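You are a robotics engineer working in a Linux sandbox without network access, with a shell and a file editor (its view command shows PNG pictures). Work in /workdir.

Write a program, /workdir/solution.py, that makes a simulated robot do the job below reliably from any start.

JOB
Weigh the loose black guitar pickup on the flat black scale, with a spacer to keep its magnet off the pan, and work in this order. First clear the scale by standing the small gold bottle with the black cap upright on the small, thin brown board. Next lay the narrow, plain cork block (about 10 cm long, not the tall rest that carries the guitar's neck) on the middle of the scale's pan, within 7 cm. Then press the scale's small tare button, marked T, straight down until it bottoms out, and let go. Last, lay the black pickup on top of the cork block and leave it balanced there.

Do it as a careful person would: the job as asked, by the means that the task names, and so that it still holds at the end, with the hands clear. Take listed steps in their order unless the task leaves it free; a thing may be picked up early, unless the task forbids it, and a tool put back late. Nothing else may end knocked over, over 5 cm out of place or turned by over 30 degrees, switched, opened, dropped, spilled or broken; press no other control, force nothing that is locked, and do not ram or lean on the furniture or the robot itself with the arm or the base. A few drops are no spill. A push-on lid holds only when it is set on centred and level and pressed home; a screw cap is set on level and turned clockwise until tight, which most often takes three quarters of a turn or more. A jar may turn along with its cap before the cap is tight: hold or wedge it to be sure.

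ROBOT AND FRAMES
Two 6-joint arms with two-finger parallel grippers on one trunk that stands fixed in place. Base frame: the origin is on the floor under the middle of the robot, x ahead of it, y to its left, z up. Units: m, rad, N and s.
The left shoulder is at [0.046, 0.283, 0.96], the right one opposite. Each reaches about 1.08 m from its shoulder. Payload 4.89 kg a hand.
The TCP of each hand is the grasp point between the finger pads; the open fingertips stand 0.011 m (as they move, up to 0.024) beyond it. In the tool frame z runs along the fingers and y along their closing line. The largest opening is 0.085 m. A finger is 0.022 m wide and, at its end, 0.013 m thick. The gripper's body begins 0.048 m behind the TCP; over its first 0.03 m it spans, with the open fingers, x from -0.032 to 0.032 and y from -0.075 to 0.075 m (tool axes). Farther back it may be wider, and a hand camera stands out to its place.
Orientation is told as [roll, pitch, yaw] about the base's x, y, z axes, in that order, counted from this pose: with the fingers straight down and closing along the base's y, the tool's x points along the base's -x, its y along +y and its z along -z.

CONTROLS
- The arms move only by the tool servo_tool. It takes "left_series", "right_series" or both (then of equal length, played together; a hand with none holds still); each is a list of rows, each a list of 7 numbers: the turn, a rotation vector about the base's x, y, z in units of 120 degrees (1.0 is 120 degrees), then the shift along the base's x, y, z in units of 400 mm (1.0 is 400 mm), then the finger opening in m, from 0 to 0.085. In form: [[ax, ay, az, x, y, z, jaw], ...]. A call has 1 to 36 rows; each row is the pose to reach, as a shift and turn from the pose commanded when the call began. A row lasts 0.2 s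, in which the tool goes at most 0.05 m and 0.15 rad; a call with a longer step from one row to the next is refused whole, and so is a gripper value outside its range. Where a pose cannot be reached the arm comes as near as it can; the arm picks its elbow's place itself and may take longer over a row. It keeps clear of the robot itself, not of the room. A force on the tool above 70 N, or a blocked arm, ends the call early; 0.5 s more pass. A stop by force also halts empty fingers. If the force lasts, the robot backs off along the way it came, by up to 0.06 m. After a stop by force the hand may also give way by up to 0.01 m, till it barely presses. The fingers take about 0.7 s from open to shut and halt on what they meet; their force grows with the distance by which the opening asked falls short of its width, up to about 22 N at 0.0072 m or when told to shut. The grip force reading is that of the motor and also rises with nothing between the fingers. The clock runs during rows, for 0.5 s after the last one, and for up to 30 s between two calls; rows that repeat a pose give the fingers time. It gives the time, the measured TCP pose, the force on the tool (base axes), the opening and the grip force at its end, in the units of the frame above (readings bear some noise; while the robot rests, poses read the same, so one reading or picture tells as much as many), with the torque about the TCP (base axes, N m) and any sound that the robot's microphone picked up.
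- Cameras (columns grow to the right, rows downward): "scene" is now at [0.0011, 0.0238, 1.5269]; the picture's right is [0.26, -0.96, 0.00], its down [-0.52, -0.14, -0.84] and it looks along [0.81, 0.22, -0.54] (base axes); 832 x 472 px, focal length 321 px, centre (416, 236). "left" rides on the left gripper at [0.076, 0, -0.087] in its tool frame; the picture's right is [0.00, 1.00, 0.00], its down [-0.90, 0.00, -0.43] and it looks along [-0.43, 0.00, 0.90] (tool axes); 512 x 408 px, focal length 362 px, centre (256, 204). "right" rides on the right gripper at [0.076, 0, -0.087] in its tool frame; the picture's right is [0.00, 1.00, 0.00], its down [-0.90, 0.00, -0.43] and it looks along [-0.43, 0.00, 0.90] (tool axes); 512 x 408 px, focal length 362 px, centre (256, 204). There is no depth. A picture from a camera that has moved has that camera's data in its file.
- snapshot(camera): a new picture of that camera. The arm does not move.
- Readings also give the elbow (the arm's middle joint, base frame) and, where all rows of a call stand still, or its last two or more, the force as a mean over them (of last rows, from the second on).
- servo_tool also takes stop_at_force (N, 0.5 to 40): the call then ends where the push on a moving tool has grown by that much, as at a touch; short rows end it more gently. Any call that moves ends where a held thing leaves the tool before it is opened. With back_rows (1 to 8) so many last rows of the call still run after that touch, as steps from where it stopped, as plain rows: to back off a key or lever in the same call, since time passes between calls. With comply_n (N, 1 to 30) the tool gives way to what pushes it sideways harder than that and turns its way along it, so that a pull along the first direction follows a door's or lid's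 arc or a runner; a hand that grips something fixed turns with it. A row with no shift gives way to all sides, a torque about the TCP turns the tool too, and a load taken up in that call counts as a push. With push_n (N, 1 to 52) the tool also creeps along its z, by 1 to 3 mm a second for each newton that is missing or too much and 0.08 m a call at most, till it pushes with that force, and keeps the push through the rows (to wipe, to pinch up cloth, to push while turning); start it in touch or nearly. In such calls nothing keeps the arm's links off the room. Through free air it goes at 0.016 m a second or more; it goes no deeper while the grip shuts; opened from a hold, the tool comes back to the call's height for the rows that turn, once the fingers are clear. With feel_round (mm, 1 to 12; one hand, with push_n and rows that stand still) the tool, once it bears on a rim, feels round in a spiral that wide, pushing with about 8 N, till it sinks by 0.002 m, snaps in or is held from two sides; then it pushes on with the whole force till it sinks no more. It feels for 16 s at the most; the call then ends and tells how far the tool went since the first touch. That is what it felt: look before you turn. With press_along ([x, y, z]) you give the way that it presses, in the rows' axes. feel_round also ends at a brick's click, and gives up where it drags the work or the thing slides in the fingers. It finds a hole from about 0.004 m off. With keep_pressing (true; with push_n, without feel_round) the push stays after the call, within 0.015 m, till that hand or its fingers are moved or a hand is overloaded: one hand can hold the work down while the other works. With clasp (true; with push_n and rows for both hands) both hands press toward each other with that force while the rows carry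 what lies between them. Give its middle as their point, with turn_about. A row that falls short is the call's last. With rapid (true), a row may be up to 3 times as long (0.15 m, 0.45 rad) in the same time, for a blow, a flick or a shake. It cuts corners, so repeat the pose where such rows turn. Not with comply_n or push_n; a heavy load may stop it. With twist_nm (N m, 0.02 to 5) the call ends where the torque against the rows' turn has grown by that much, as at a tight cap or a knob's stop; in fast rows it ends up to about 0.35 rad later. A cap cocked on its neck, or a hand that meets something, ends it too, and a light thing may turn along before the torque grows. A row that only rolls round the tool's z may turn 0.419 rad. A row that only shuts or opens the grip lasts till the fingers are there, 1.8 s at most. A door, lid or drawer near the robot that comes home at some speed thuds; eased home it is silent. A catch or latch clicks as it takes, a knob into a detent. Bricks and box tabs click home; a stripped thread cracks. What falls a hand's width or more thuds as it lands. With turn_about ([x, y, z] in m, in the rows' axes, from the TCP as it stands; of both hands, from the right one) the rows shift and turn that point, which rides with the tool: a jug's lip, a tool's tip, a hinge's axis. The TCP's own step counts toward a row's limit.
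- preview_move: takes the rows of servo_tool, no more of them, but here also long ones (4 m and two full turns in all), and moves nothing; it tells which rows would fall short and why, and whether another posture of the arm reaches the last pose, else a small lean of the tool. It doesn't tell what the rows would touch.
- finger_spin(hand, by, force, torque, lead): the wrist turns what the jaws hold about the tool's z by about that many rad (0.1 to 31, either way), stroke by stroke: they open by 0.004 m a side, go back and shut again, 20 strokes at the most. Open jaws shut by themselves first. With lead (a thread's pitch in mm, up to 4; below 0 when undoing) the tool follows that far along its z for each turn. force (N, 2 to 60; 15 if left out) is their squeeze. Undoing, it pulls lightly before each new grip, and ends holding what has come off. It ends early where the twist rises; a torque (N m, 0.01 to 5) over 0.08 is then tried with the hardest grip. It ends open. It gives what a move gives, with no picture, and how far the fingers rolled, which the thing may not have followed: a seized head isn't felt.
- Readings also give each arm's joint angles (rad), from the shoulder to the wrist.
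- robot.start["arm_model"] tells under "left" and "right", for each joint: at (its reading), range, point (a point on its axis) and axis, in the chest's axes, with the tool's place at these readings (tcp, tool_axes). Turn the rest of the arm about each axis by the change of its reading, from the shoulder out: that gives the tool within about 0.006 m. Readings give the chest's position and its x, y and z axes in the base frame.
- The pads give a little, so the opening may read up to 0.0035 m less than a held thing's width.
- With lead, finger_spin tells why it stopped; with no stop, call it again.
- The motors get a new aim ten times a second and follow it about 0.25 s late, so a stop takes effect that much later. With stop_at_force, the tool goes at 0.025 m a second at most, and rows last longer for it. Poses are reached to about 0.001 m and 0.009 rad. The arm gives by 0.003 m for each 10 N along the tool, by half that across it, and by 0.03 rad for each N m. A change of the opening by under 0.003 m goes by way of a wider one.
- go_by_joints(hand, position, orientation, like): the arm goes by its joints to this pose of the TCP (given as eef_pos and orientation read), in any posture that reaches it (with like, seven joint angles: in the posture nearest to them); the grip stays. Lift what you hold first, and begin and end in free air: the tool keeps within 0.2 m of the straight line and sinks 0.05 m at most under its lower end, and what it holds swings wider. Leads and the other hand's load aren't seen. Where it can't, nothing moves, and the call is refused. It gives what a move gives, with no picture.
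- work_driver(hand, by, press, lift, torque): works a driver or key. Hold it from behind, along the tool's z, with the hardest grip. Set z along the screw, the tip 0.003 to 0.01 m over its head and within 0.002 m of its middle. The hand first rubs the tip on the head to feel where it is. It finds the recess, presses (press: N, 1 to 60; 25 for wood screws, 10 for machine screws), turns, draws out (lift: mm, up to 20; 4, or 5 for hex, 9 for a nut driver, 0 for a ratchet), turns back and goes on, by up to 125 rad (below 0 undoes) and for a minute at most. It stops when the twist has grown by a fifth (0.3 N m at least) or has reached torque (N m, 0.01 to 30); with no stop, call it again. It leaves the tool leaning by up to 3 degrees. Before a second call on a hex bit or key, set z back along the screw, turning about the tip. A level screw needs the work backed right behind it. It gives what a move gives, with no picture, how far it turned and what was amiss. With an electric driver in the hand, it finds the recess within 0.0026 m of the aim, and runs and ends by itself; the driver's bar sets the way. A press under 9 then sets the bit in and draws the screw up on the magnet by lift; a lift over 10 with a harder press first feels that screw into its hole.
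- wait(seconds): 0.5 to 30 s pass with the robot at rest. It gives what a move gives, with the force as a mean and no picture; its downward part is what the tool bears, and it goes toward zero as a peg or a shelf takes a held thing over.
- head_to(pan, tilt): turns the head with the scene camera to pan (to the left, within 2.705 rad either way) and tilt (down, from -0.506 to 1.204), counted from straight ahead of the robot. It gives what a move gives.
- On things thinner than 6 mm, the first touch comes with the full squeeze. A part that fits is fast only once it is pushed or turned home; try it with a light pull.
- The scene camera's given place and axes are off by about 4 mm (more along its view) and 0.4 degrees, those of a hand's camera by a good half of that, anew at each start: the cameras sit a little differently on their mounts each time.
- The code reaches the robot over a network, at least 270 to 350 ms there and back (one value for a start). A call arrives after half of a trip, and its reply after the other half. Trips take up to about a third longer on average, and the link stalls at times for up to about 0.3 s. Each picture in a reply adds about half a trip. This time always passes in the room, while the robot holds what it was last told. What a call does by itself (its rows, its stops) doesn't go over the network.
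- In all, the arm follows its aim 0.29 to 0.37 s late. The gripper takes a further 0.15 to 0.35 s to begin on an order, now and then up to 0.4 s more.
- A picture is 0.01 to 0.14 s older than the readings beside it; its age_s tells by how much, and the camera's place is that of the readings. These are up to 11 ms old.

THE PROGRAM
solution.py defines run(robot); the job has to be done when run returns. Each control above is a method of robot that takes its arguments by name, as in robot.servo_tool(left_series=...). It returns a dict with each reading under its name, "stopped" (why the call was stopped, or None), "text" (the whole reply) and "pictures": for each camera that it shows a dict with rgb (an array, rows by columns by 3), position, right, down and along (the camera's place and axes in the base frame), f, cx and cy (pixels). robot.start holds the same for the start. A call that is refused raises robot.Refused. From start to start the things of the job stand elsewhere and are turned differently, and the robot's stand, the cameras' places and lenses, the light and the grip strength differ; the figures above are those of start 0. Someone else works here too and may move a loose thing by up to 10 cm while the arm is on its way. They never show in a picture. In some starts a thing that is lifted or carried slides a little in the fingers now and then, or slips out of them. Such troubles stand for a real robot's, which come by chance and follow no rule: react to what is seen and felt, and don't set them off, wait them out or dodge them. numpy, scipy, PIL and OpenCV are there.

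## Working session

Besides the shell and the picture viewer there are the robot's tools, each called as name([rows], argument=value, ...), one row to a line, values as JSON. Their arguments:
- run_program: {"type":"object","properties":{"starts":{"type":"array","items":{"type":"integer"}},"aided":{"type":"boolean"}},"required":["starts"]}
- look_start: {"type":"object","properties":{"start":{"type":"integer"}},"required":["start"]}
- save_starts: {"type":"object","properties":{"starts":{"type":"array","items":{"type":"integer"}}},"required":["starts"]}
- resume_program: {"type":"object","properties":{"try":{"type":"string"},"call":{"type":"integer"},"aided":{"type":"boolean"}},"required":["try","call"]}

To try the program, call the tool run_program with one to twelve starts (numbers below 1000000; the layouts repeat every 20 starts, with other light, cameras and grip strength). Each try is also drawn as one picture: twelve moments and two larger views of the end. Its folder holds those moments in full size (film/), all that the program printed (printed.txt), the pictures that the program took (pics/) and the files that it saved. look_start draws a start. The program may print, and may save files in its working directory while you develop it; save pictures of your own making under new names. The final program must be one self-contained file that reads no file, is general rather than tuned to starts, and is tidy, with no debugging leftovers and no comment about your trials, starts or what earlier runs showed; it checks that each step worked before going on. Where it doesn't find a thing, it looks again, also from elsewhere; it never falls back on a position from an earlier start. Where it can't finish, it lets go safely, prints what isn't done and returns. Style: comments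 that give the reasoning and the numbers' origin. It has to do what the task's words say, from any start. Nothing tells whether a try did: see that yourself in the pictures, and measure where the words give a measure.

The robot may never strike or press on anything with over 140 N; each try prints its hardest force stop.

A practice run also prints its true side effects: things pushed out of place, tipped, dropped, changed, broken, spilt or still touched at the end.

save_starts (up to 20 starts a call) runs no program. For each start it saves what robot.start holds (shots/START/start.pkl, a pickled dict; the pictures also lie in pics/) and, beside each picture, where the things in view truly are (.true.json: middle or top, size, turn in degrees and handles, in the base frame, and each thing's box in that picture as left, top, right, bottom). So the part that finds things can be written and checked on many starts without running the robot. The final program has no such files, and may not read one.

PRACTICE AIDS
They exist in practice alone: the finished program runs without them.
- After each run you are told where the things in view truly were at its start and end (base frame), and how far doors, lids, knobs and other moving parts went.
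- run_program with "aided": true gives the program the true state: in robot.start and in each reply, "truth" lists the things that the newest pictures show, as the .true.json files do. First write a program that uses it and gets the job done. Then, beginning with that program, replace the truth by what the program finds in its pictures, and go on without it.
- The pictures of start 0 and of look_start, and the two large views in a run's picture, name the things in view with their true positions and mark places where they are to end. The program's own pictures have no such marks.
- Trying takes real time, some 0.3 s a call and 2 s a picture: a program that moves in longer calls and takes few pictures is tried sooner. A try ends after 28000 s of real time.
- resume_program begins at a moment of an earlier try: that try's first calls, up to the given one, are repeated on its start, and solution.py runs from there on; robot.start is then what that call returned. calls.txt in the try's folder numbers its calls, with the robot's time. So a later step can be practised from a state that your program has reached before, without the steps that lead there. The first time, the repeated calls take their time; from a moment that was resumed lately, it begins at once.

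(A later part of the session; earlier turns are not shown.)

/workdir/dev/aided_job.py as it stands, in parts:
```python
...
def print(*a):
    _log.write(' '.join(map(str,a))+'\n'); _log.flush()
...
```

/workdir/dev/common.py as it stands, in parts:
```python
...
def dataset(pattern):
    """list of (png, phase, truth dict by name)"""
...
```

```bash
cd /workdir && ls . dev runs && cat dev/p0_head.py dev/p2_motion.py
```

```text
.:
dev
pics
runs
shots
solution.py
start0

dev:
aided_job.py
common.py
left0.png
left12.png
m1.png
m2.png
mont.py
p0_head.py
p2_motion.py
right0.png
right12.png
sc0.png
sc12.png
sc16.png
sc4.png
sc8.png

runs:
002_start0
003_start0
003_start1
003_start10
003_start11
003_start2
003_start3
003_start4
003_start5
003_start6
003_start7
003_start8
003_start9
004_start12
004_start13
004_start14
004_start15
004_start16
004_start17
004_start18
004_start19
004_start23
004_start26
004_start29
004_start30
"""Weigh a guitar pickup on a cork spacer."""
import itertools
from dataclasses import dataclass

import cv2
import numpy as np
from scipy.spatial.transform import Rotation

BENCH = 0.860
PAN = BENCH + 0.018
SIZE = {"scale": (0.220, 0.170, 0.018), "board": (0.091, 0.071, 0.006), "cork": (0.090, 0.036, 0.038),
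        "pickup": (0.115, 0.040, 0.020), "bottle": (0.032, 0.032, 0.072)}
PAN_MIDDLE = np.array([0.018, 0.0, 0.009])
BUTTON = np.array([-0.086, -0.055, 0.012])
UP = np.array([0.0, 0.0, 1.0])
deg = np.radians


class GiveUp(Exception):
    pass


def wrap(angle, period=2 * np.pi):
    return (angle + period / 2) % period - period / 2


def yawed(angle):
    c, s = np.cos(angle), np.sin(angle)
    return np.array([[c, -s, 0], [s, c, 0], [0, 0, 1.0]])


def pitched(angle):
    c, s = np.cos(angle), np.sin(angle)
    return np.array([[c, 0, s], [0, 1.0, 0], [-s, 0, c]])


@dataclass
class Thing:
    kind: str
    centre: np.ndarray
    axes: np.ndarray
    score: float = 0.0

    @property
    def size(self):
        return np.array(SIZE[self.kind])

    @property
    def tilt(self):
        return np.arccos(np.clip(self.axes[2, 2], -1, 1))

    @property
    def lying(self):
        return self.kind == "bottle" and self.tilt > deg(45)

    @property
    def yaw(self):
        axis = self.axes[:, 2 if self.lying else 0]
        return np.arctan2(axis[1], axis[0])

    @property
    def top(self):
        return self.centre[2] + np.abs(self.axes[2]) @ self.size / 2

    @property
    def foot(self):
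        return 2 * self.centre[2] - self.top

    def at(self, local):
        return self.centre + np.asarray(local) @ self.axes.T

    def column(self):
        half = np.abs(yawed(-self.yaw) @ self.axes) @ self.size / 2
        return self.centre[:2], self.yaw, half[:2], self.top


def resting(kind, xy, yaw, on):
    return Thing(kind, np.array([xy[0], xy[1], on + SIZE[kind][2] / 2]), yawed(yaw))


# ---------------------------------------------------------------- arms

OPEN = 0.085


def pose(point, heading, lean=0.0):
    return np.array([point[0], point[1], point[2], heading, lean])


def raised(q, by):
    return q + [0, 0, by, 0, 0]


def tool_axes(q):
    return yawed(q[3]) @ pitched(-q[4]) @ np.diag([-1.0, 1.0, -1.0])


def tip_reach(opening):
    return 0.024 - 0.013 * (opening / OPEN) ** 3


def box_points(low, high, spacing=0.015):
    ticks = [np.linspace(a, b, int(np.ceil((b - a) / spacing)) + 1) for a, b in zip(low, high)]
    points = np.array(list(itertools.product(*ticks)))
    return points[(np.isclose(points, low) | np.isclose(points, high)).any(axis=1)]


def hand_points(opening):
    inner, tip = opening / 2, tip_reach(opening)
    finger = np.vstack([box_points((-0.011, inner, tip - 0.030), (0.011, inner + 0.013, tip)),
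                        box_points((-0.015, inner, -0.048), (0.015, inner + 0.033, tip - 0.040))])
    return np.vstack([finger, finger * [1, -1, 1],
                      box_points((-0.032, -0.05, -0.078), (0.032, 0.05, -0.048), 0.02),
                      box_points((-0.045, -0.045, -0.19), (0.045, 0.045, -0.09), 0.045),
                      box_points((-0.06, -0.06, -0.30), (0.06, 0.06, -0.19), 0.06),
                      box_points((0.04, -0.022, -0.11), (0.096, 0.022, -0.068), 0.022)])


def gaps(points, column):
    middle, yaw, half, top = column
    local = np.abs((points[..., :2] - middle) @ yawed(yaw)[:2, :2]) - half
    return np.linalg.norm(np.maximum(local, 0), axis=-1) + np.minimum(local.max(axis=-1), 0), points[..., 2] - top


def clearance(points, columns):
    return min(np.maximum(*gaps(points, c)).min() for c in columns)


class Arm:
    def __init__(self, robot, side):
        self.robot, self.side, self.state = robot, side, robot.start
        self.opening = min(OPEN, robot.start[side + "_width"])
        model = robot.start["arm_model"][side]
        points, axes = np.array(model["point"]), np.array(model["axis"])
        self.shoulder = points[0] + robot.start["chest position"]
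        self.offset = (points[6] - points[0]) @ axes[1]
        self.hand_length = np.linalg.norm(points[5] - model["tcp"] - axes[5] * ((points[5] - model["tcp"]) @ axes[5]))
        self.wrist_link = abs((points[6] - points[5]) @ axes[5])

    def read(self, name):
        return self.state[self.side + "_" + name]

    @property
    def axes(self):
        return Rotation.from_euler("xyz", self.read("orientation")).as_matrix() @ np.diag([-1.0, 1.0, -1.0])

    @property
    def q(self):
        axes = self.axes
        heading = np.arctan2(-axes[0, 1], axes[1, 1])
        lean = np.arctan2(axes[:, 2] @ yawed(heading)[:, 0], -axes[2, 2])
        return self.unwound(pose(self.read("eef_pos"), heading, lean))

    def posture(self, q):
        axes = tool_axes(q)
        wrist = q[:3] - self.hand_length * axes[:, 2] - self.shoulder
        pan = np.arctan2(wrist[1], wrist[0]) - np.arcsin(self.offset / np.hypot(*wrist[:2]))
        normal = yawed(pan)[:, 1]
        link = np.cross(axes[:, 2], normal)
        link /= np.linalg.norm(link)
        stretch = np.linalg.norm(wrist - self.wrist_link * link - self.offset * normal)
        return pan, stretch, np.arctan2(link @ axes[:, 1], -link @ axes[:, 0])

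    def unwound(self, q):
        pan = self.posture(q)[0]
        return pose(q, pan + wrap(q[3] - pan), q[4])

    def reaches(self, q):
        _, stretch, roll = self.posture(q)
        return stretch < 0.800 and abs(roll) < deg(165)

    def drawn_in(self, q):
        q = q.copy()
        while self.posture(q)[1] > 0.795:
            q[:2] -= 0.005 * yawed(self.posture(q)[0])[:2, 0]
        return q

    def series(self, path, step):
        start, axes, rows = self.q, self.axes, []
        for q in path:
            turn = Rotation.from_matrix(tool_axes(q) @ axes.T).as_rotvec()
            rows.append([*(turn / deg(120)), *((q[:3] - start[:3]) / 0.4), self.opening])
        return rows

    def go(self, *goals, step=0.04, touch=None):
        path = sampled([self.q, *goals], step)
        path.append(path[-1])
        while path:
            count = 1
            while count < min(len(path), 36) and np.abs(path[count][3:] - self.q[3:]).sum() < 2.8:
                count += 1
            rows, path = self.series(path[:count], step), path[count:]
            extra = {} if touch is None else {"stop_at_force": touch}
            self.state = self.robot.servo_tool(**{self.side + "_series": rows}, **extra)
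            if self.state["stopped"]:
                return False
        return True

    def fingers(self, opening):
        self.opening = float(np.clip(opening, 0, OPEN))
        self.state = self.robot.servo_tool(**{self.side + "_series": [[0] * 6 + [self.opening]] * 2})
        return self.read("width")

    def picture(self):
        picture = self.robot.snapshot(camera=self.side)["pictures"][self.side]
        return picture


def sampled(corners, step):
    corners = np.array(corners)
    legs = np.diff(corners, axis=0)
    turn_step = min(0.13, 5 * step)
    cost = np.maximum(np.linalg.norm(legs[:, :3], axis=1) / step, np.linalg.norm(legs[:, 3:], axis=1) / turn_step)
    along = np.concatenate([[0], np.cumsum(cost + 1e-6)])
    ticks = np.linspace(0, along[-1], int(np.ceil(along[-1])) + 1)[1:]
    return list(np.column_stack([np.interp(ticks, along, column) for column in corners.T]))
```

```bash
cd /workdir && cat dev/aided_job.py dev/common.py dev/mont.py; nproc; free -g; python3 -c "import cv2, numpy, scipy; print(cv2.__version__, numpy.__version__, scipy.__version__)"
```

```text
import json,zlib
_log=open('log.txt','w')
def print(*a):
    _log.write(' '.join(map(str,a))+'\n'); _log.flush()
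NAMES={'gold touch-up bottle':'bottle','fibreboard offcut':'board','cork block':'cork','black spare pickup':'pickup','parts scale pan':'scale'}
class Spy:
    """wraps the robot, logs truth"""
    def __init__(s,robot):
        s.r=robot; s.start=robot.start; s.Refused=robot.Refused; s.T={}; s.raw={}; s.log=open('truth.jsonl','w'); s.phase=''; s.note(robot.start); s.t=0
        s.rng=np.random.default_rng(zlib.crc32(robot.start['pictures']['left']['rgb'].tobytes())); s.drops=dict(bottle=2,cork=2,pickup=2)
    def note(s,r):
        tr=r.get('truth') or []
        if isinstance(tr,dict): tr=tr['things']
        for t in tr: s.raw[t['name']]=t
        for t in tr:
            k=NAMES.get(t['name'])
            if not k: continue
            c=np.array(t.get('centre',t.get('top'))); R=yawed(deg(t['yaw']))
            if k=='scale': R=yawed(deg(t['yaw']+90)); c=c-R@PAN_MIDDLE
            if k=='pickup': c=c+R@[0,0.005,0]
            if k=='bottle':
                cap=[x for x in tr if x['name'].endswith('cap')]
                if cap: a=np.array(cap[0]['centre'])-c
                elif t['tilt']>45: a=-yawed(deg(t['yaw']-90))[:,0]*-1
                else: a=UP
                a=a/np.linalg.norm(a)
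                if t['tilt']<4: a=UP
                R=yawed(np.arctan2(a[1],a[0]))@pitched(np.arccos(a[2])); c=c+.005*a
            o=s.T.get(k)
            if o is not None and (np.linalg.norm(o.centre-c)>.003): print('      truth',k,np.round(c,3),t.get('yaw'),t.get('tilt'))
            s.T[k]=Thing(k,c,R)
        return tr
    def servo_tool(s,**kw):
        key=[k for k in kw if k.endswith('_series')][0]; rows=kw[key]; kind=s.phase.split(' ')[0]
        if s.phase.endswith('carry') and len(rows)>6 and s.drops.get(kind,0)>0:
            s.drops[kind]-=1; k=int(s.rng.integers(2,len(rows)-1)); w=GRIP_WIDTH[kind]+.012
            rows=[list(x) for x in rows[:k+4]]
            for x in rows[k:]: x[6]=w
            print('FORCED DROP',kind,k); s.r.servo_tool(**{key:rows}); s.r.servo_tool(**{key:[[0,0,0,0,0,z,w] for z in (.1,.2)]})
            r=s.r.servo_tool(**{key:[[0]*7]}); r['stopped']='the held thing left the tool'; s.note(r); return r
        r=s.r.servo_tool(**kw); s.t=r['t']
        for h in ('left','right'):
            if h+'_series' in kw:
                heard=[l for l in r['text'].split('\n') if 'heard' in l or 'short' in l]
                print('  ',s.phase,h,r['t'],len(kw[h+'_series']),r[h+'_eef_pos'],r[h+'_orientation'],'F',r[h+'_force'],'w',r[h+'_width'],(r['stopped'] or '')[:70],heard or '')
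        s.note(r); return r
    def snapshot(s,camera):
        r=s.r.snapshot(camera=camera); tr=s.note(r)
        s.log.write(json.dumps(dict(phase=s.phase,camera=camera,position=[float(v) for v in r['pictures'][camera]['position']],truth=tr))+'\n'); s.log.flush()
        return r

GRIP_WIDTH={'bottle':.032,'cork':.036,'pickup':.0407}
class Job:
    def __init__(s,robot):
        s.r=robot; s.arms={h:Arm(robot,h) for h in ('left','right')}; s.T=robot.T
    def columns(s,*without):
        sc=s.T['scale']
        cols=[t.column() for k,t in s.T.items() if k not in without]
        for x,y0,y1,h in ((.128,.2,.31,.085),(.15,.16,.345,.085),(.19,-1,1,.1),(.14,.05,.08,.052)):
            cols.append((sc.at([x+.3,(y0+y1)/2,0])[:2],sc.yaw,np.array([.3,(y1-y0)/2]),BENCH+h))
        return cols
    def look(s,arm,phase):
        s.r.phase=phase; return arm.picture()
    def transit(s,arm,q):
        q=arm.unwound(q); h=max(1.02,min(q[2],arm.q[2]))
        a,b=arm.q,q.copy(); a[2]=max(a[2],h); b[2]=max(b[2],h)
        mid=[arm.drawn_in(x) for x in sampled([arm.q,a,b],.04)]
        arm.go(*mid,q)
    def park(s,arm):
        arm.opening=OPEN
        q=pose((.5,.5 if arm.side=='left' else -.5,1.15),0)
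        if np.linalg.norm(arm.q[:3]-q[:3])>.02: s.transit(arm,q)
    def use(s,arm):
        s.park(s.arms['left' if arm.side=='right' else 'right'])
    def grasps(s,t):
        if t.kind=='bottle' and not t.lying:
            for h in range(-180,180,15):
                for l in (0,10,20,30): yield pose(t.at([0,0,-.003]),deg(h),deg(l)),deg(l)
        elif t.lying:
            for phi in (40,45,50,55):
                p=t.at([0,0,-.003])+[0,0,0]; p[2]=t.foot+.004+.023*np.cos(deg(phi))+.011*np.sin(deg(phi))
                yield pose(p,t.yaw,-deg(phi)),deg(90-phi)
                yield pose(p,t.yaw+np.pi,deg(phi)),deg(phi-90)
        else:
            for f in (0,np.pi):
                for l,up in itertools.product((-20,-10,0,10,20),(0,.017) if t.kind=='cork' else (0,)):
                    p=t.centre.copy(); p[2]=t.foot+up+.004+.0226*np.cos(deg(l))+.011*abs(np.sin(deg(l)))
                    yield pose(p,t.yaw+f,deg(l)),deg(l)
    def plan(s,t,goal,headings):
        best=None; cols=s.columns(t.kind); w=GRIP_WIDTH[t.kind]
        for arm in s.arms.values():
            for q,lean in s.grasps(t):
                q=arm.unwound(q)
                if not(arm.reaches(q) and arm.reaches(raised(q,.06))): continue
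                opts=[]
                for play in (.03,.02,.012):
                    P=q[:3]+hand_points(w+play)@tool_axes(q).T
                    c=min(clearance(P,cols),P[:,2].min()-t.foot+.012)
                    opts.append((min(c,.012)+play/2,c,play))
                val,c,play=max(opts)
                if c<0.002: continue
                held=(t.centre-q[:3])@tool_axes(q)
                H=hand_points(w+.02)
                for h in headings:
                    e=pose(goal,h,lean); e[:3]-=tool_axes(e)@held; e=arm.unwound(e)
                    if not(arm.reaches(e) and arm.reaches(raised(e,.06))): continue
                    cost=(q[2]-t.foot)*20-val*100+abs(q[4])*.5+abs(e[3]-q[3])*.1+.15*abs(arm.posture(q)[2])+.15*abs(arm.posture(e)[2])+5*max(0,arm.posture(e)[1]-.76)+5*max(0,arm.posture(q)[1]-.76)
                    if best and cost-1.2>best[0]: continue
                    P=e[:3]+H@tool_axes(e).T
                    c2=min(clearance(P,cols),P[:,2].min()-BENCH+.006)
                    if c2<.002: continue
                    cost-=100*min(c2,.012)
                    if not best or cost<best[0]: best=(cost,arm,q,e,w+play)
        return best and best[1:]
    def carry_path(s,arm,t,q,e):
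        own=(t.at(box_points(-t.size/2,t.size/2))-q[:3])@tool_axes(q)
        pts=np.vstack([own,hand_points(GRIP_WIDTH[t.kind])]); cols=s.columns(t.kind)
        path=np.array([q]+sampled([q,e],.01)); need=[]
        for x in path:
            P=x[:3]+pts@tool_axes(x).T; n=BENCH-P[:,2].min()
            for c in cols:
                a,b=gaps(P,c)
                if (a<.012).any(): n=max(n,-b[a<.012].min())
            need.append(x[2]+n+.02)
        need=np.array(need); i=np.arange(len(need))
        path[:,2]=(need[None]-.006*np.abs(i[:,None]-i)).max(axis=1)
        return list(path)
    def transfer(s,kind,goal,headings):
        for attempt in range(6):
            t=s.T[kind]; pl=s.plan(t,goal(),headings())
            if not pl: print('no plan'); return False
            arm,q,e,op=pl; print(kind,'plan',arm.side,np.round(q,3),np.round(e,3),op)
            s.use(arm); arm.opening=OPEN; s.r.phase='to '+kind
            s.transit(arm,arm.drawn_in(raised(q,.14))); s.look(arm,kind+' hover')
            if np.linalg.norm(s.T[kind].centre-t.centre)>.004: continue
            arm.opening=op
            arm.go(raised(q,t.top-q[2]+.04)); s.look(arm,kind+' pre')
            if np.linalg.norm(s.T[kind].centre-t.centre)>.004: continue
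            ok=arm.go(q,step=.01,touch=4); s.look(arm,kind+' at')
            if not ok or np.linalg.norm(s.T[kind].centre-t.centre)>.004: arm.go(raised(q,.06)); continue
            w=arm.fingers(0)
            if abs(w-GRIP_WIDTH[kind])>.005: arm.fingers(op); arm.go(raised(q,.06)); continue
            s.r.phase=kind+' carry'
            g=goal(); ok=arm.go(*s.carry_path(arm,t,q,e),step=.016); s.look(arm,kind+' over')
            if ok and np.linalg.norm(goal()-g)>.004:
                e2=e.copy(); e2[:3]+=goal()-g
                t2=Thing(kind,e[:3]+tool_axes(e)@tool_axes(q).T@(t.centre-q[:3]),tool_axes(e)@tool_axes(q).T@t.axes)
                ok=arm.go(*s.carry_path(arm,t2,e,e2),step=.016); s.look(arm,kind+' over'); e=e2
            if ok: arm.go(raised(e,-.008),step=.006,touch=3)
            if arm.read('width')<GRIP_WIDTH[kind]-.008:
                print('DROPPED',kind); arm.go(arm.drawn_in(raised(arm.q,.08))); arm.opening=OPEN
                s.transit(arm,arm.drawn_in(pose((arm.q[0]-.02,arm.q[1],1.08),0))); s.look(arm,kind+' dropped'); continue
            s.r.phase=kind+' release'
            arm.fingers(w+.006); arm.opening=w+.024; arm.fingers(arm.opening)
            arm.go(raised(arm.q,.06),step=.02); arm.opening=OPEN
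            s.transit(arm,arm.drawn_in(pose((e[0]-.02,e[1],1.06),arm.posture(e)[0]))); s.look(arm,kind+' after')
            d=s.T[kind].centre-goal(); print(kind,'placed',np.round(d,3))
            if np.linalg.norm(d)<.015: return True
    def run(s):
        L,R=s.arms['left'],s.arms['right']
        L.go(pose((.70,.36,1.2),0)); s.look(L,'survey')
        R.go(pose((.70,-.32,1.2),0)); s.look(R,'survey')
        R.go(pose((.68,-.06,1.16),0)); s.look(R,'survey')
        all_=lambda:deg(np.arange(-180,180,15))
        s.transfer('bottle',lambda:s.T['board'].centre+[0,0,.039],all_)
        s.transfer('cork',lambda:s.T['scale'].at(PAN_MIDDLE)+[0,0,.019],lambda:deg([0,180]))
        s.use(R); b=s.T['scale'].at(BUTTON); R.opening=OPEN; s.r.phase='tare'
        s.transit(R,pose(b+[0,.03,.15],0)); s.look(R,'tare before')
        R.opening=0; R.go(pose(b+[0,0,.036],0)); R.go(pose(b+[0,0,.012],0),step=.002,touch=25)
        print(s.r.raw['parts scale tare button'])
        R.go(pose(b+[0,0,.05],0)); R.opening=OPEN; R.go(pose(b+[0,.03,.15],0)); s.look(R,'tare after')
        s.transfer('pickup',lambda:s.T['cork'].centre+[0,0,.029],lambda:[s.T['cork'].yaw,s.T['cork'].yaw+np.pi])
        s.park(R); s.park(L)
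def run(robot):
    Job(Spy(robot)).run()
import json,pickle,glob,cv2,numpy as np
def load(png):
    d=json.load(open(png[:-4]+'.json'))
    for k in ('position','right','down','along'): d[k]=np.array(d[k])
    d['rgb']=cv2.imread(png)[:,:,::-1].copy(); return d
def project(p,X):
    D=np.asarray(X)-p['position']; z=D@p['along']
    return np.stack([p['cx']+p['f']*(D@p['right'])/z-.5,p['cy']+p['f']*(D@p['down'])/z-.5],-1)
def rect(p,z,x0,x1,y0,y1,res=.001):
    xs=np.arange(x1,x0,-res);ys=np.arange(y1,y0,-res)
    X=np.stack(np.broadcast_arrays(xs[:,None],ys[None],z),-1)
    uv=project(p,X).astype(np.float32)
    return cv2.remap(p['rgb'],uv[...,0],uv[...,1],cv2.INTER_CUBIC)
def dataset(pattern):
    """list of (png, phase, truth dict by name)"""
    out=[]
    for d in sorted(glob.glob(pattern)):
        try: recs=[json.loads(l) for l in open(d+'/truth.jsonl')]
        except FileNotFoundError: continue
        pngs=[f for f in sorted(glob.glob(d+'/pics/*.png')) if '/000_' not in f]
        assert len(pngs)==len(recs),(d,len(pngs),len(recs))
        for f,r in zip(pngs,recs): out.append((f,r['phase'],{t['name']:t for t in r['truth']}))
    return out
import sys,glob,cv2,numpy as np,os
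def mont(files,out,cols=4,scale=1.0,flip=True):
    ims=[]
    for f in files:
        im=cv2.imread(f)
        if 'scene' in f: im=cv2.resize(im,(512,290)); im=np.vstack([im,np.zeros((118,512,3),np.uint8)])
        elif flip and im.shape[:2]==(408,512): im=im[::-1,::-1].copy()
        cv2.putText(im,'/'.join(f.split('/')[-3::2]),(5,400),0,.5,(0,255,0),1)
        ims.append(cv2.resize(im,None,fx=scale,fy=scale,interpolation=cv2.INTER_AREA))
    while len(ims)%cols: ims.append(np.zeros_like(ims[0]))
    cv2.imwrite(out,np.vstack([np.hstack(ims[i:i+cols]) for i in range(0,len(ims),cols)]))
if __name__=='__main__':
    mont(sys.argv[4:],sys.argv[1],int(sys.argv[2]),float(sys.argv[3]))
2
               total        used        free      shared  buff/cache   available
Mem:               3           0           3           0           0           3
Swap:              0           0           0
4.12.0 2.3.5 1.16.1
```

```bash
cd /workdir && ls runs/004_start14 runs/004_start14/pics; grep -v "^   [a-z ]* \(left\|right\)" runs/004_start14/log.txt | head -80; cat runs/004_start14/printed.txt | tail -20
```

```text
runs/004_start14:
calls.txt
film
film.png
log.txt
pics
printed.txt
solution.py
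truth.jsonl

runs/004_start14/pics:
000_left.json
000_left.png
000_right.json
000_right.png
000_scene.json
000_scene.png
002_left.json
002_left.png
004_right.json
004_right.png
007_right.json
007_right.png
011_left.json
011_left.png
014_left.json
014_left.png
016_left.json
016_left.png
023_left.json
023_left.png
027_left.json
027_left.png
030_left.json
030_left.png
032_left.json
032_left.png
035_left.json
035_left.png
041_left.json
041_left.png
045_left.json
045_left.png
048_left.json
048_left.png
050_left.json
050_left.png
053_left.json
053_left.png
056_left.json
056_left.png
064_left.json
064_left.png
066_left.json
066_left.png
069_left.json
069_left.png
071_left.json
071_left.png
078_left.json
078_left.png
081_left.json
081_left.png
083_left.json
083_left.png
086_left.json
086_left.png
088_left.json
088_left.png
094_left.json
094_left.png
098_left.json
098_left.png
100_left.json
100_left.png
102_left.json
102_left.png
105_left.json
105_left.png
108_left.json
108_left.png
115_left.json
115_left.png
119_right.json
119_right.png
125_right.json
125_right.png
127_right.json
127_right.png
130_right.json
130_right.png
132_right.json
132_right.png
138_right.json
138_right.png
141_right.json
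141_right.png
143_right.json
143_right.png
145_right.json
145_right.png
148_right.json
148_right.png
153_right.json
153_right.png
157_right.json
157_right.png
159_right.json
159_right.png
161_right.json
161_right.png
163_right.json
163_right.png
167_right.json
167_right.png
170_right.json
170_right.png
172_right.json
172_right.png
174_right.json
174_right.png
177_right.json
177_right.png
180_right.json
180_right.png
187_right.json
187_right.png
bottle plan left [ 0.828 -0.05   0.911 -0.262  0.175] [0.807 0.359 0.899 0.    0.175] 0.062
FORCED DROP bottle 25
      truth bottle [0.808 0.351 0.896] -73.0 0
      truth board [0.805 0.414 0.863] -140.0 0
      truth cork [0.85  0.176 0.878] -8.0 90
DROPPED bottle
bottle plan left [ 0.808  0.351  0.893 -1.309  0.   ] [0.805 0.414 0.899 0.    0.   ] 0.062
FORCED DROP bottle 15
      truth bottle [0.807 0.407 0.902] -11.0 0
DROPPED bottle
bottle plan left [0.807 0.407 0.899 0.262 0.   ] [0.805 0.414 0.899 0.262 0.   ] 0.062
      truth bottle [0.805 0.414 0.921] -11.0 0
      truth bottle [0.806 0.414 0.902] -12.0 0
bottle placed [0.001 0.    0.   ]
cork plan left [ 0.85   0.176  0.904 -0.14   0.175] [ 0.828 -0.05   0.923 -0.     0.175] 0.066
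FORCED DROP cork 5
      truth cork [0.843 0.116 0.878] -5.0 90
DROPPED cork
cork plan left [ 0.843  0.116  0.904 -0.087  0.175] [ 0.828 -0.05   0.923 -0.     0.175] 0.066
FORCED DROP cork 5
      truth cork [0.838 0.065 0.878] -3.0 90
DROPPED cork
cork plan left [ 0.838  0.065  0.904 -0.052  0.175] [ 0.828 -0.05   0.923 -0.     0.175] 0.066
      truth cork [ 0.828 -0.05   0.917] 0.0 90
      truth cork [ 0.827 -0.05   0.896] 0.0 90
cork placed [-0.001  0.    -0.001]
{'name': 'parts scale tare button', 'centre': [0.724, -0.105, 0.877], 'handles': [[0.724, -0.105, 0.878]], 'moves': 'slides', 'axis': [0.0, 0.0, -1.0], 'now': 0.002, 'shut_open': [0.0, 0.002]}
pickup plan right [ 0.837 -0.472  0.887 -0.     0.   ] [ 0.827 -0.05   0.942 -0.     0.   ] 0.0707
FORCED DROP pickup 4
      truth pickup [ 0.833 -0.399  0.87 ] 6.0 0
DROPPED pickup
pickup plan right [ 0.833 -0.399  0.887  0.105  0.   ] [ 0.827 -0.05   0.942 -0.     0.   ] 0.0707
FORCED DROP pickup 9
      truth pickup [ 0.834 -0.301  0.87 ] -4.0 0
DROPPED pickup
pickup plan right [ 0.834 -0.301  0.887 -0.07   0.   ] [ 0.827 -0.05   0.942 -0.     0.   ] 0.0707
      truth pickup [ 0.837 -0.211  0.87 ] 3.0 0
DROPPED pickup
pickup plan right [ 0.837 -0.211  0.887  0.052  0.   ] [ 0.827 -0.05   0.942 -0.     0.   ] 0.0707
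      truth pickup [ 0.828 -0.05   0.946] 0.0 0
      truth pickup [ 0.827 -0.05   0.924] 0.0 0
pickup placed [ 0.     0.    -0.001]
```

```bash
cd /workdir && python3 dev/mont.py dev/m1.png 4 0.85 $(ls runs/003_start6/pics/*.png | sed -n '1,20p')
```

```text
(no output)
```

View /workdir/dev/m1.png

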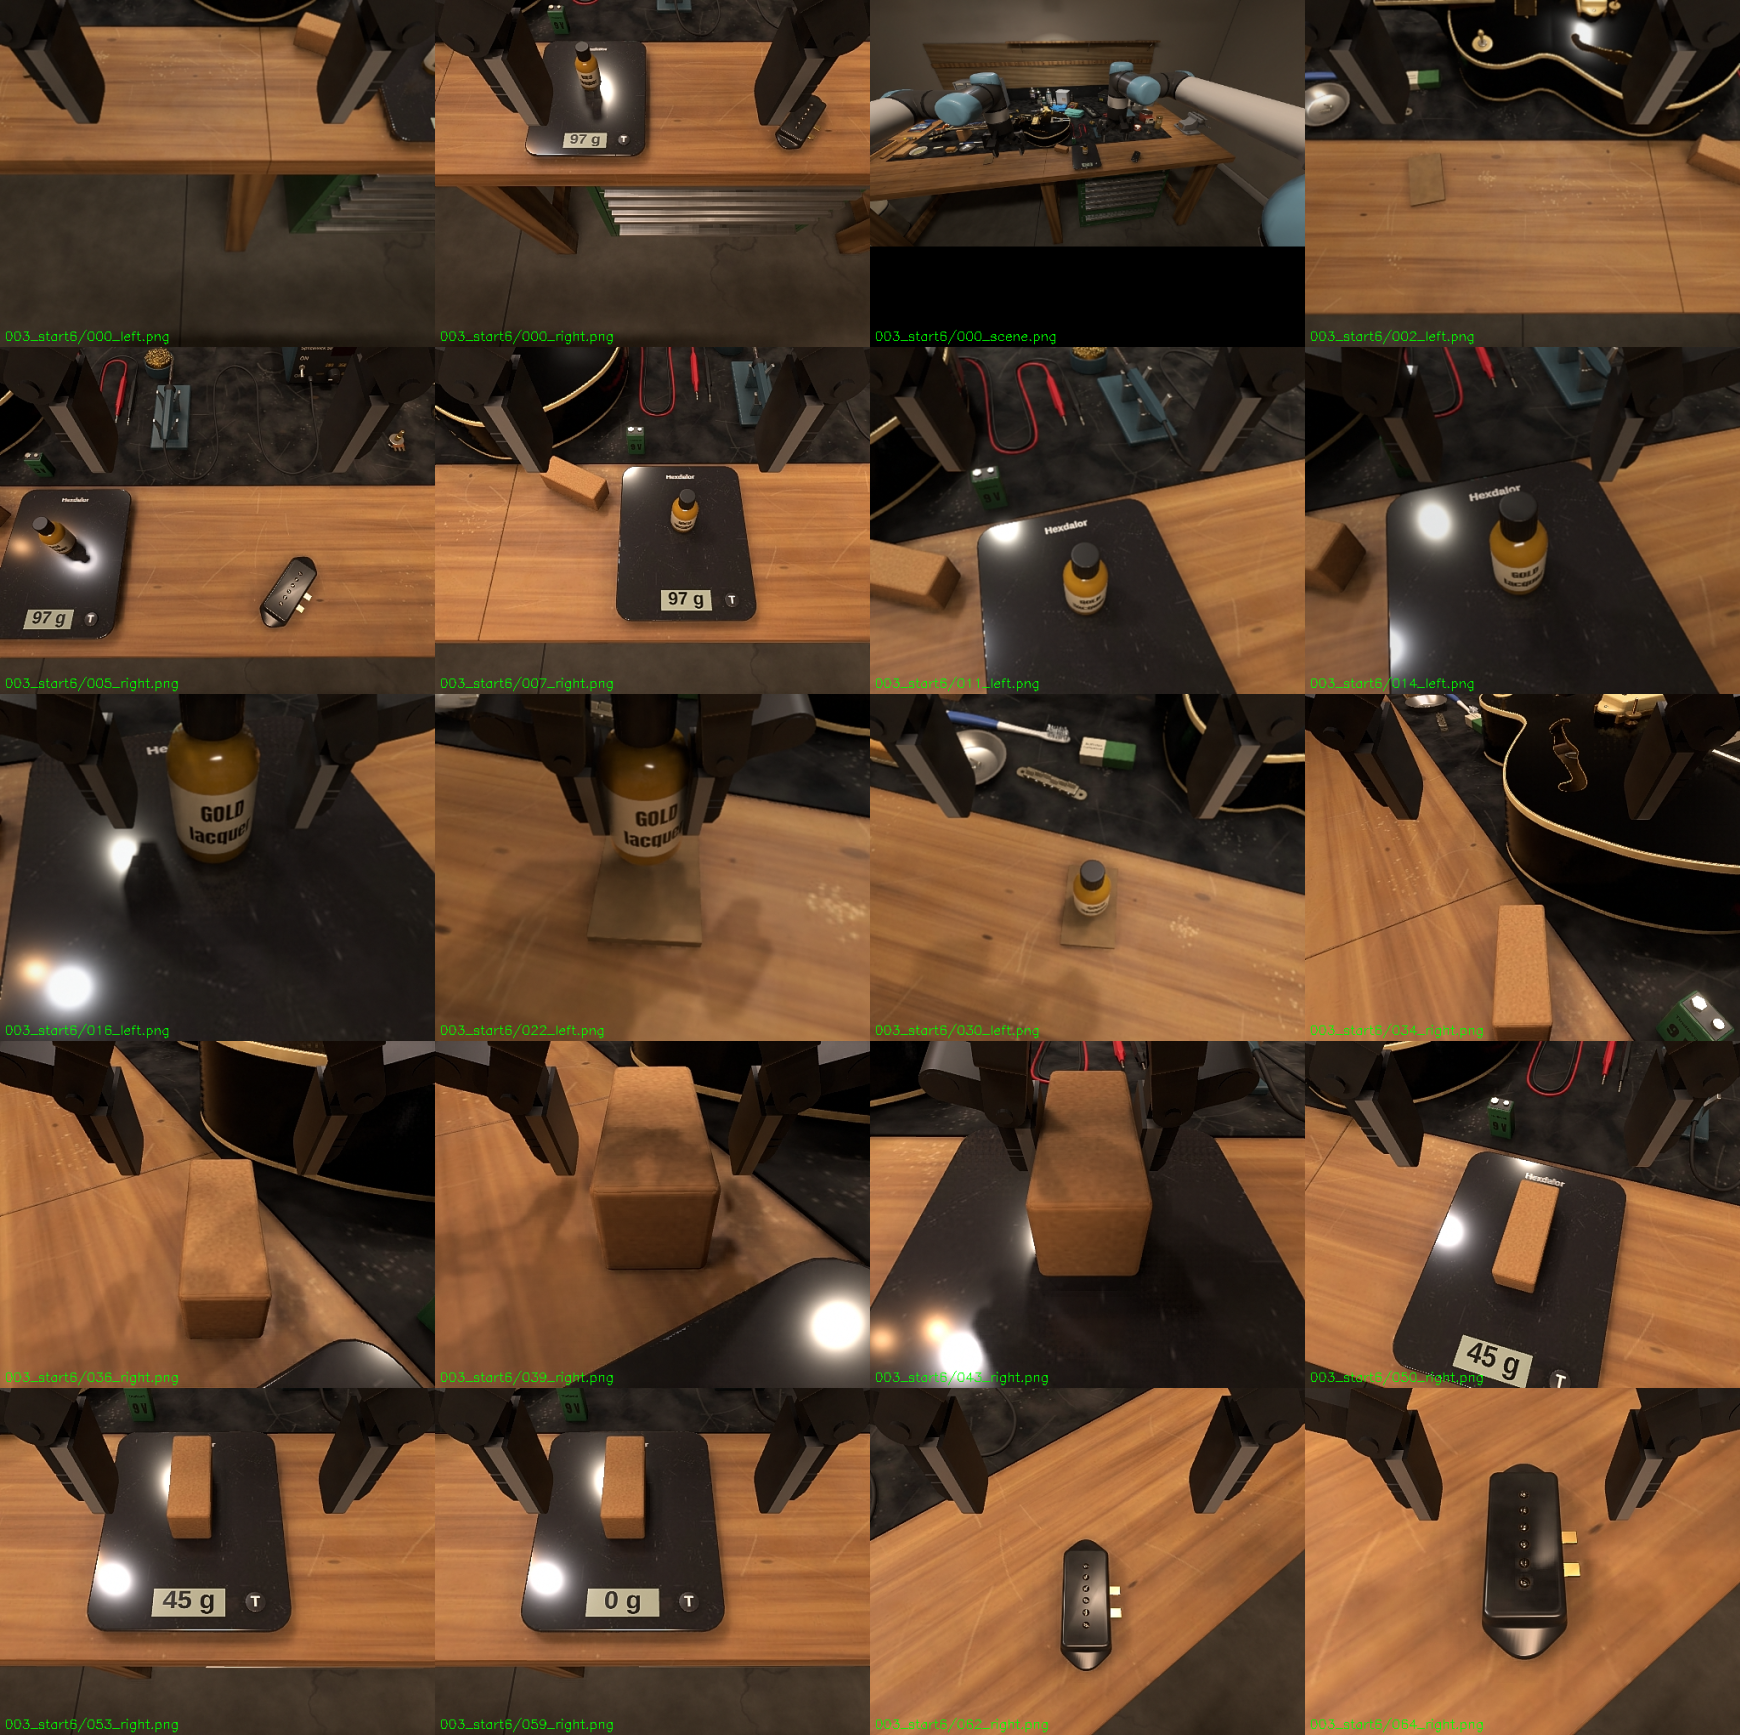

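```bash
cd /workdir && head -32 runs/004_start14/log.txt | cut -c1-220; echo; grep -n "board" runs/004_start*/log.txt runs/003_start*/printed.txt | cut -c1-200 | head -40; head -40 runs/004_start14/calls.txt | cut -c1-200
```

```text
    left 2.1 6 [0.7007, 0.3597, 1.2006] [0.0, 0.002, 0.0] F [0.6, 0.3, -1.2] w 0.0854  
   survey right 4.9 7 [0.7007, -0.3201, 1.2003] [0.0, 0.002, 0.0] F [0.1, 0.3, 0.5] w 0.0853  
   survey right 7.9 8 [0.6803, -0.0591, 1.1592] [0.0, 0.0, 0.0] F [1.0, -0.7, -1.4] w 0.0853  
bottle plan left [ 0.828 -0.05   0.911 -0.262  0.175] [0.807 0.359 0.899 0.    0.175] 0.062
   survey right 13.4 13 [0.4992, -0.5016, 1.151] [0.001, 0.0, 0.0] F [-0.3, 0.8, 0.2] w 0.0853  
   to bottle left 16.8 12 [0.8048, -0.0402, 1.0504] [0.004, -0.176, -0.26] F [0.1, 0.5, -0.2] w 0.0854  
   bottle hover left 18.8 3 [0.828, -0.0494, 0.9896] [-0.005, -0.177, -0.258] F [-0.1, 0.7, 0.8] w 0.0624  
   bottle pre left 23.6 9 [0.8273, -0.0508, 0.9112] [0.0, -0.175, -0.266] F [-0.5, 0.2, -0.5] w 0.0624  
   bottle at left 25.9 2 [0.8274, -0.0507, 0.9113] [0.0, -0.175, -0.266] F [0.5, 0.5, 0.5] w 0.0309  
FORCED DROP bottle 25
      truth bottle [0.808 0.351 0.896] -73.0 0
      truth board [0.805 0.414 0.863] -140.0 0
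      truth cork [0.85  0.176 0.878] -8.0 90
DROPPED bottle
   bottle over left 38.2 4 [0.8068, 0.3603, 1.0793] [0.0, -0.171, -0.002] F [0.5, 1.0, -0.5] w 0.0002  
   bottle over left 39.7 3 [0.7863, 0.3594, 1.0804] [0.0, -0.002, -0.002] F [-1.3, 0.0, -0.4] w 0.0847  
bottle plan left [ 0.808  0.351  0.893 -1.309  0.   ] [0.805 0.414 0.899 0.    0.   ] 0.062
   to bottle left 45.6 12 [0.8083, 0.3507, 1.0323] [0.0, 0.0, -1.306] F [-0.1, 0.0, 0.1] w 0.0847  
   bottle hover left 47.6 3 [0.8086, 0.3515, 0.9723] [0.0, 0.0, -1.306] F [0.1, -0.2, -0.3] w 0.0619  
   bottle pre left 52.4 9 [0.8076, 0.3517, 0.8926] [0.0, 0.0, -1.314] F [0.5, 0.2, 0.6] w 0.0619  
   bottle at left 55.5 2 [0.8075, 0.3516, 0.8926] [0.0, 0.0, -1.314] F [-0.5, 0.0, 0.6] w 0.0309  
FORCED DROP bottle 15
      truth bottle [0.807 0.407 0.902] -11.0 0
DROPPED bottle
   bottle over left 65.7 4 [0.8045, 0.4129, 1.08] [-0.002, -0.002, -0.001] F [-0.4, 0.2, -1.6] w 0.0003  
   bottle over left 67.1 2 [0.7847, 0.4133, 1.0789] [0.0, 0.002, 0.0] F [-0.1, -0.4, -0.4] w 0.0849  
bottle plan left [0.807 0.407 0.899 0.262 0.   ] [0.805 0.414 0.899 0.262 0.   ] 0.062
   to bottle left 71.7 4 [0.8079, 0.4073, 1.0392] [0.0, 0.005, 0.263] F [0.0, -0.7, -0.1] w 0.0849  
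   bottle hover left 73.7 3 [0.8071, 0.4067, 0.978] [0.004, -0.007, 0.263] F [-0.7, 0.2, -0.4] w 0.0621  
   bottle pre left 78.5 9 [0.8064, 0.4071, 0.8995] [0.0, 0.005, 0.264] F [0.0, 0.4, -0.5] w 0.0621  
   bottle at left 81.6 2 [0.8064, 0.4071, 0.8997] [0.0, 0.005, 0.264] F [0.7, 0.0, 0.7] w 0.0317  
   bottle carry left 83.2 3 [0.8045, 0.4142, 0.9186] [-0.004, -0.002, 0.264] F [-1.0, 0.3, -1.5] w 0.0317  

runs/004_start14/log.txt:12:      truth board [0.805 0.414 0.863] -140.0 0
runs/004_start18/log.txt:22:      truth board [0.67  0.322 0.863] 18.0 0
runs/004_start26/log.txt:32:      truth board [0.821 0.539 0.863] 164.0 0
1 2.1 s servo_tool
2 2.4 s snapshot
3 4.9 s servo_tool
4 5.2 s snapshot
5 7.9 s servo_tool
6 8.2 s snapshot
7 13.4 s servo_tool
8 16.8 s servo_tool
9 17.1 s snapshot
10 18.8 s servo_tool
11 19.1 s snapshot
12 23.6 s servo_tool
13 23.8 s snapshot
14 25.9 s servo_tool
15 32.8 s servo_tool
16 34.1 s servo_tool
17 35.9 s servo_tool
18 36.2 s snapshot
19 38.2 s servo_tool
20 39.7 s servo_tool
21 40.0 s snapshot
22 45.6 s servo_tool
23 45.9 s snapshot
24 47.6 s servo_tool
25 47.9 s snapshot
26 52.4 s servo_tool
27 52.7 s snapshot
28 55.5 s servo_tool
29 60.4 s servo_tool
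30 61.7 s servo_tool
31 63.5 s servo_tool
32 63.8 s snapshot
33 65.7 s servo_tool
34 67.1 s servo_tool
35 67.4 s snapshot
36 71.7 s servo_tool
37 72.0 s snapshot
38 73.7 s servo_tool
39 74.0 s snapshot
40 78.5 s servo_tool
```

```bash
cd /workdir && python3 dev/mont.py dev/m1.png 4 0.85 runs/004_start14/pics/{002,016,023,027}_left.png $(for s in 12 17 19 23 29 30 18 26; do python3 - <<E
import sys; sys.path.insert(0,'dev')
from common import *
d=[f for f,ph,t in dataset('runs/004_start$s') if ph=='bottle dropped']
print(d[-1])
E
done)
```

```text
(no output)
```

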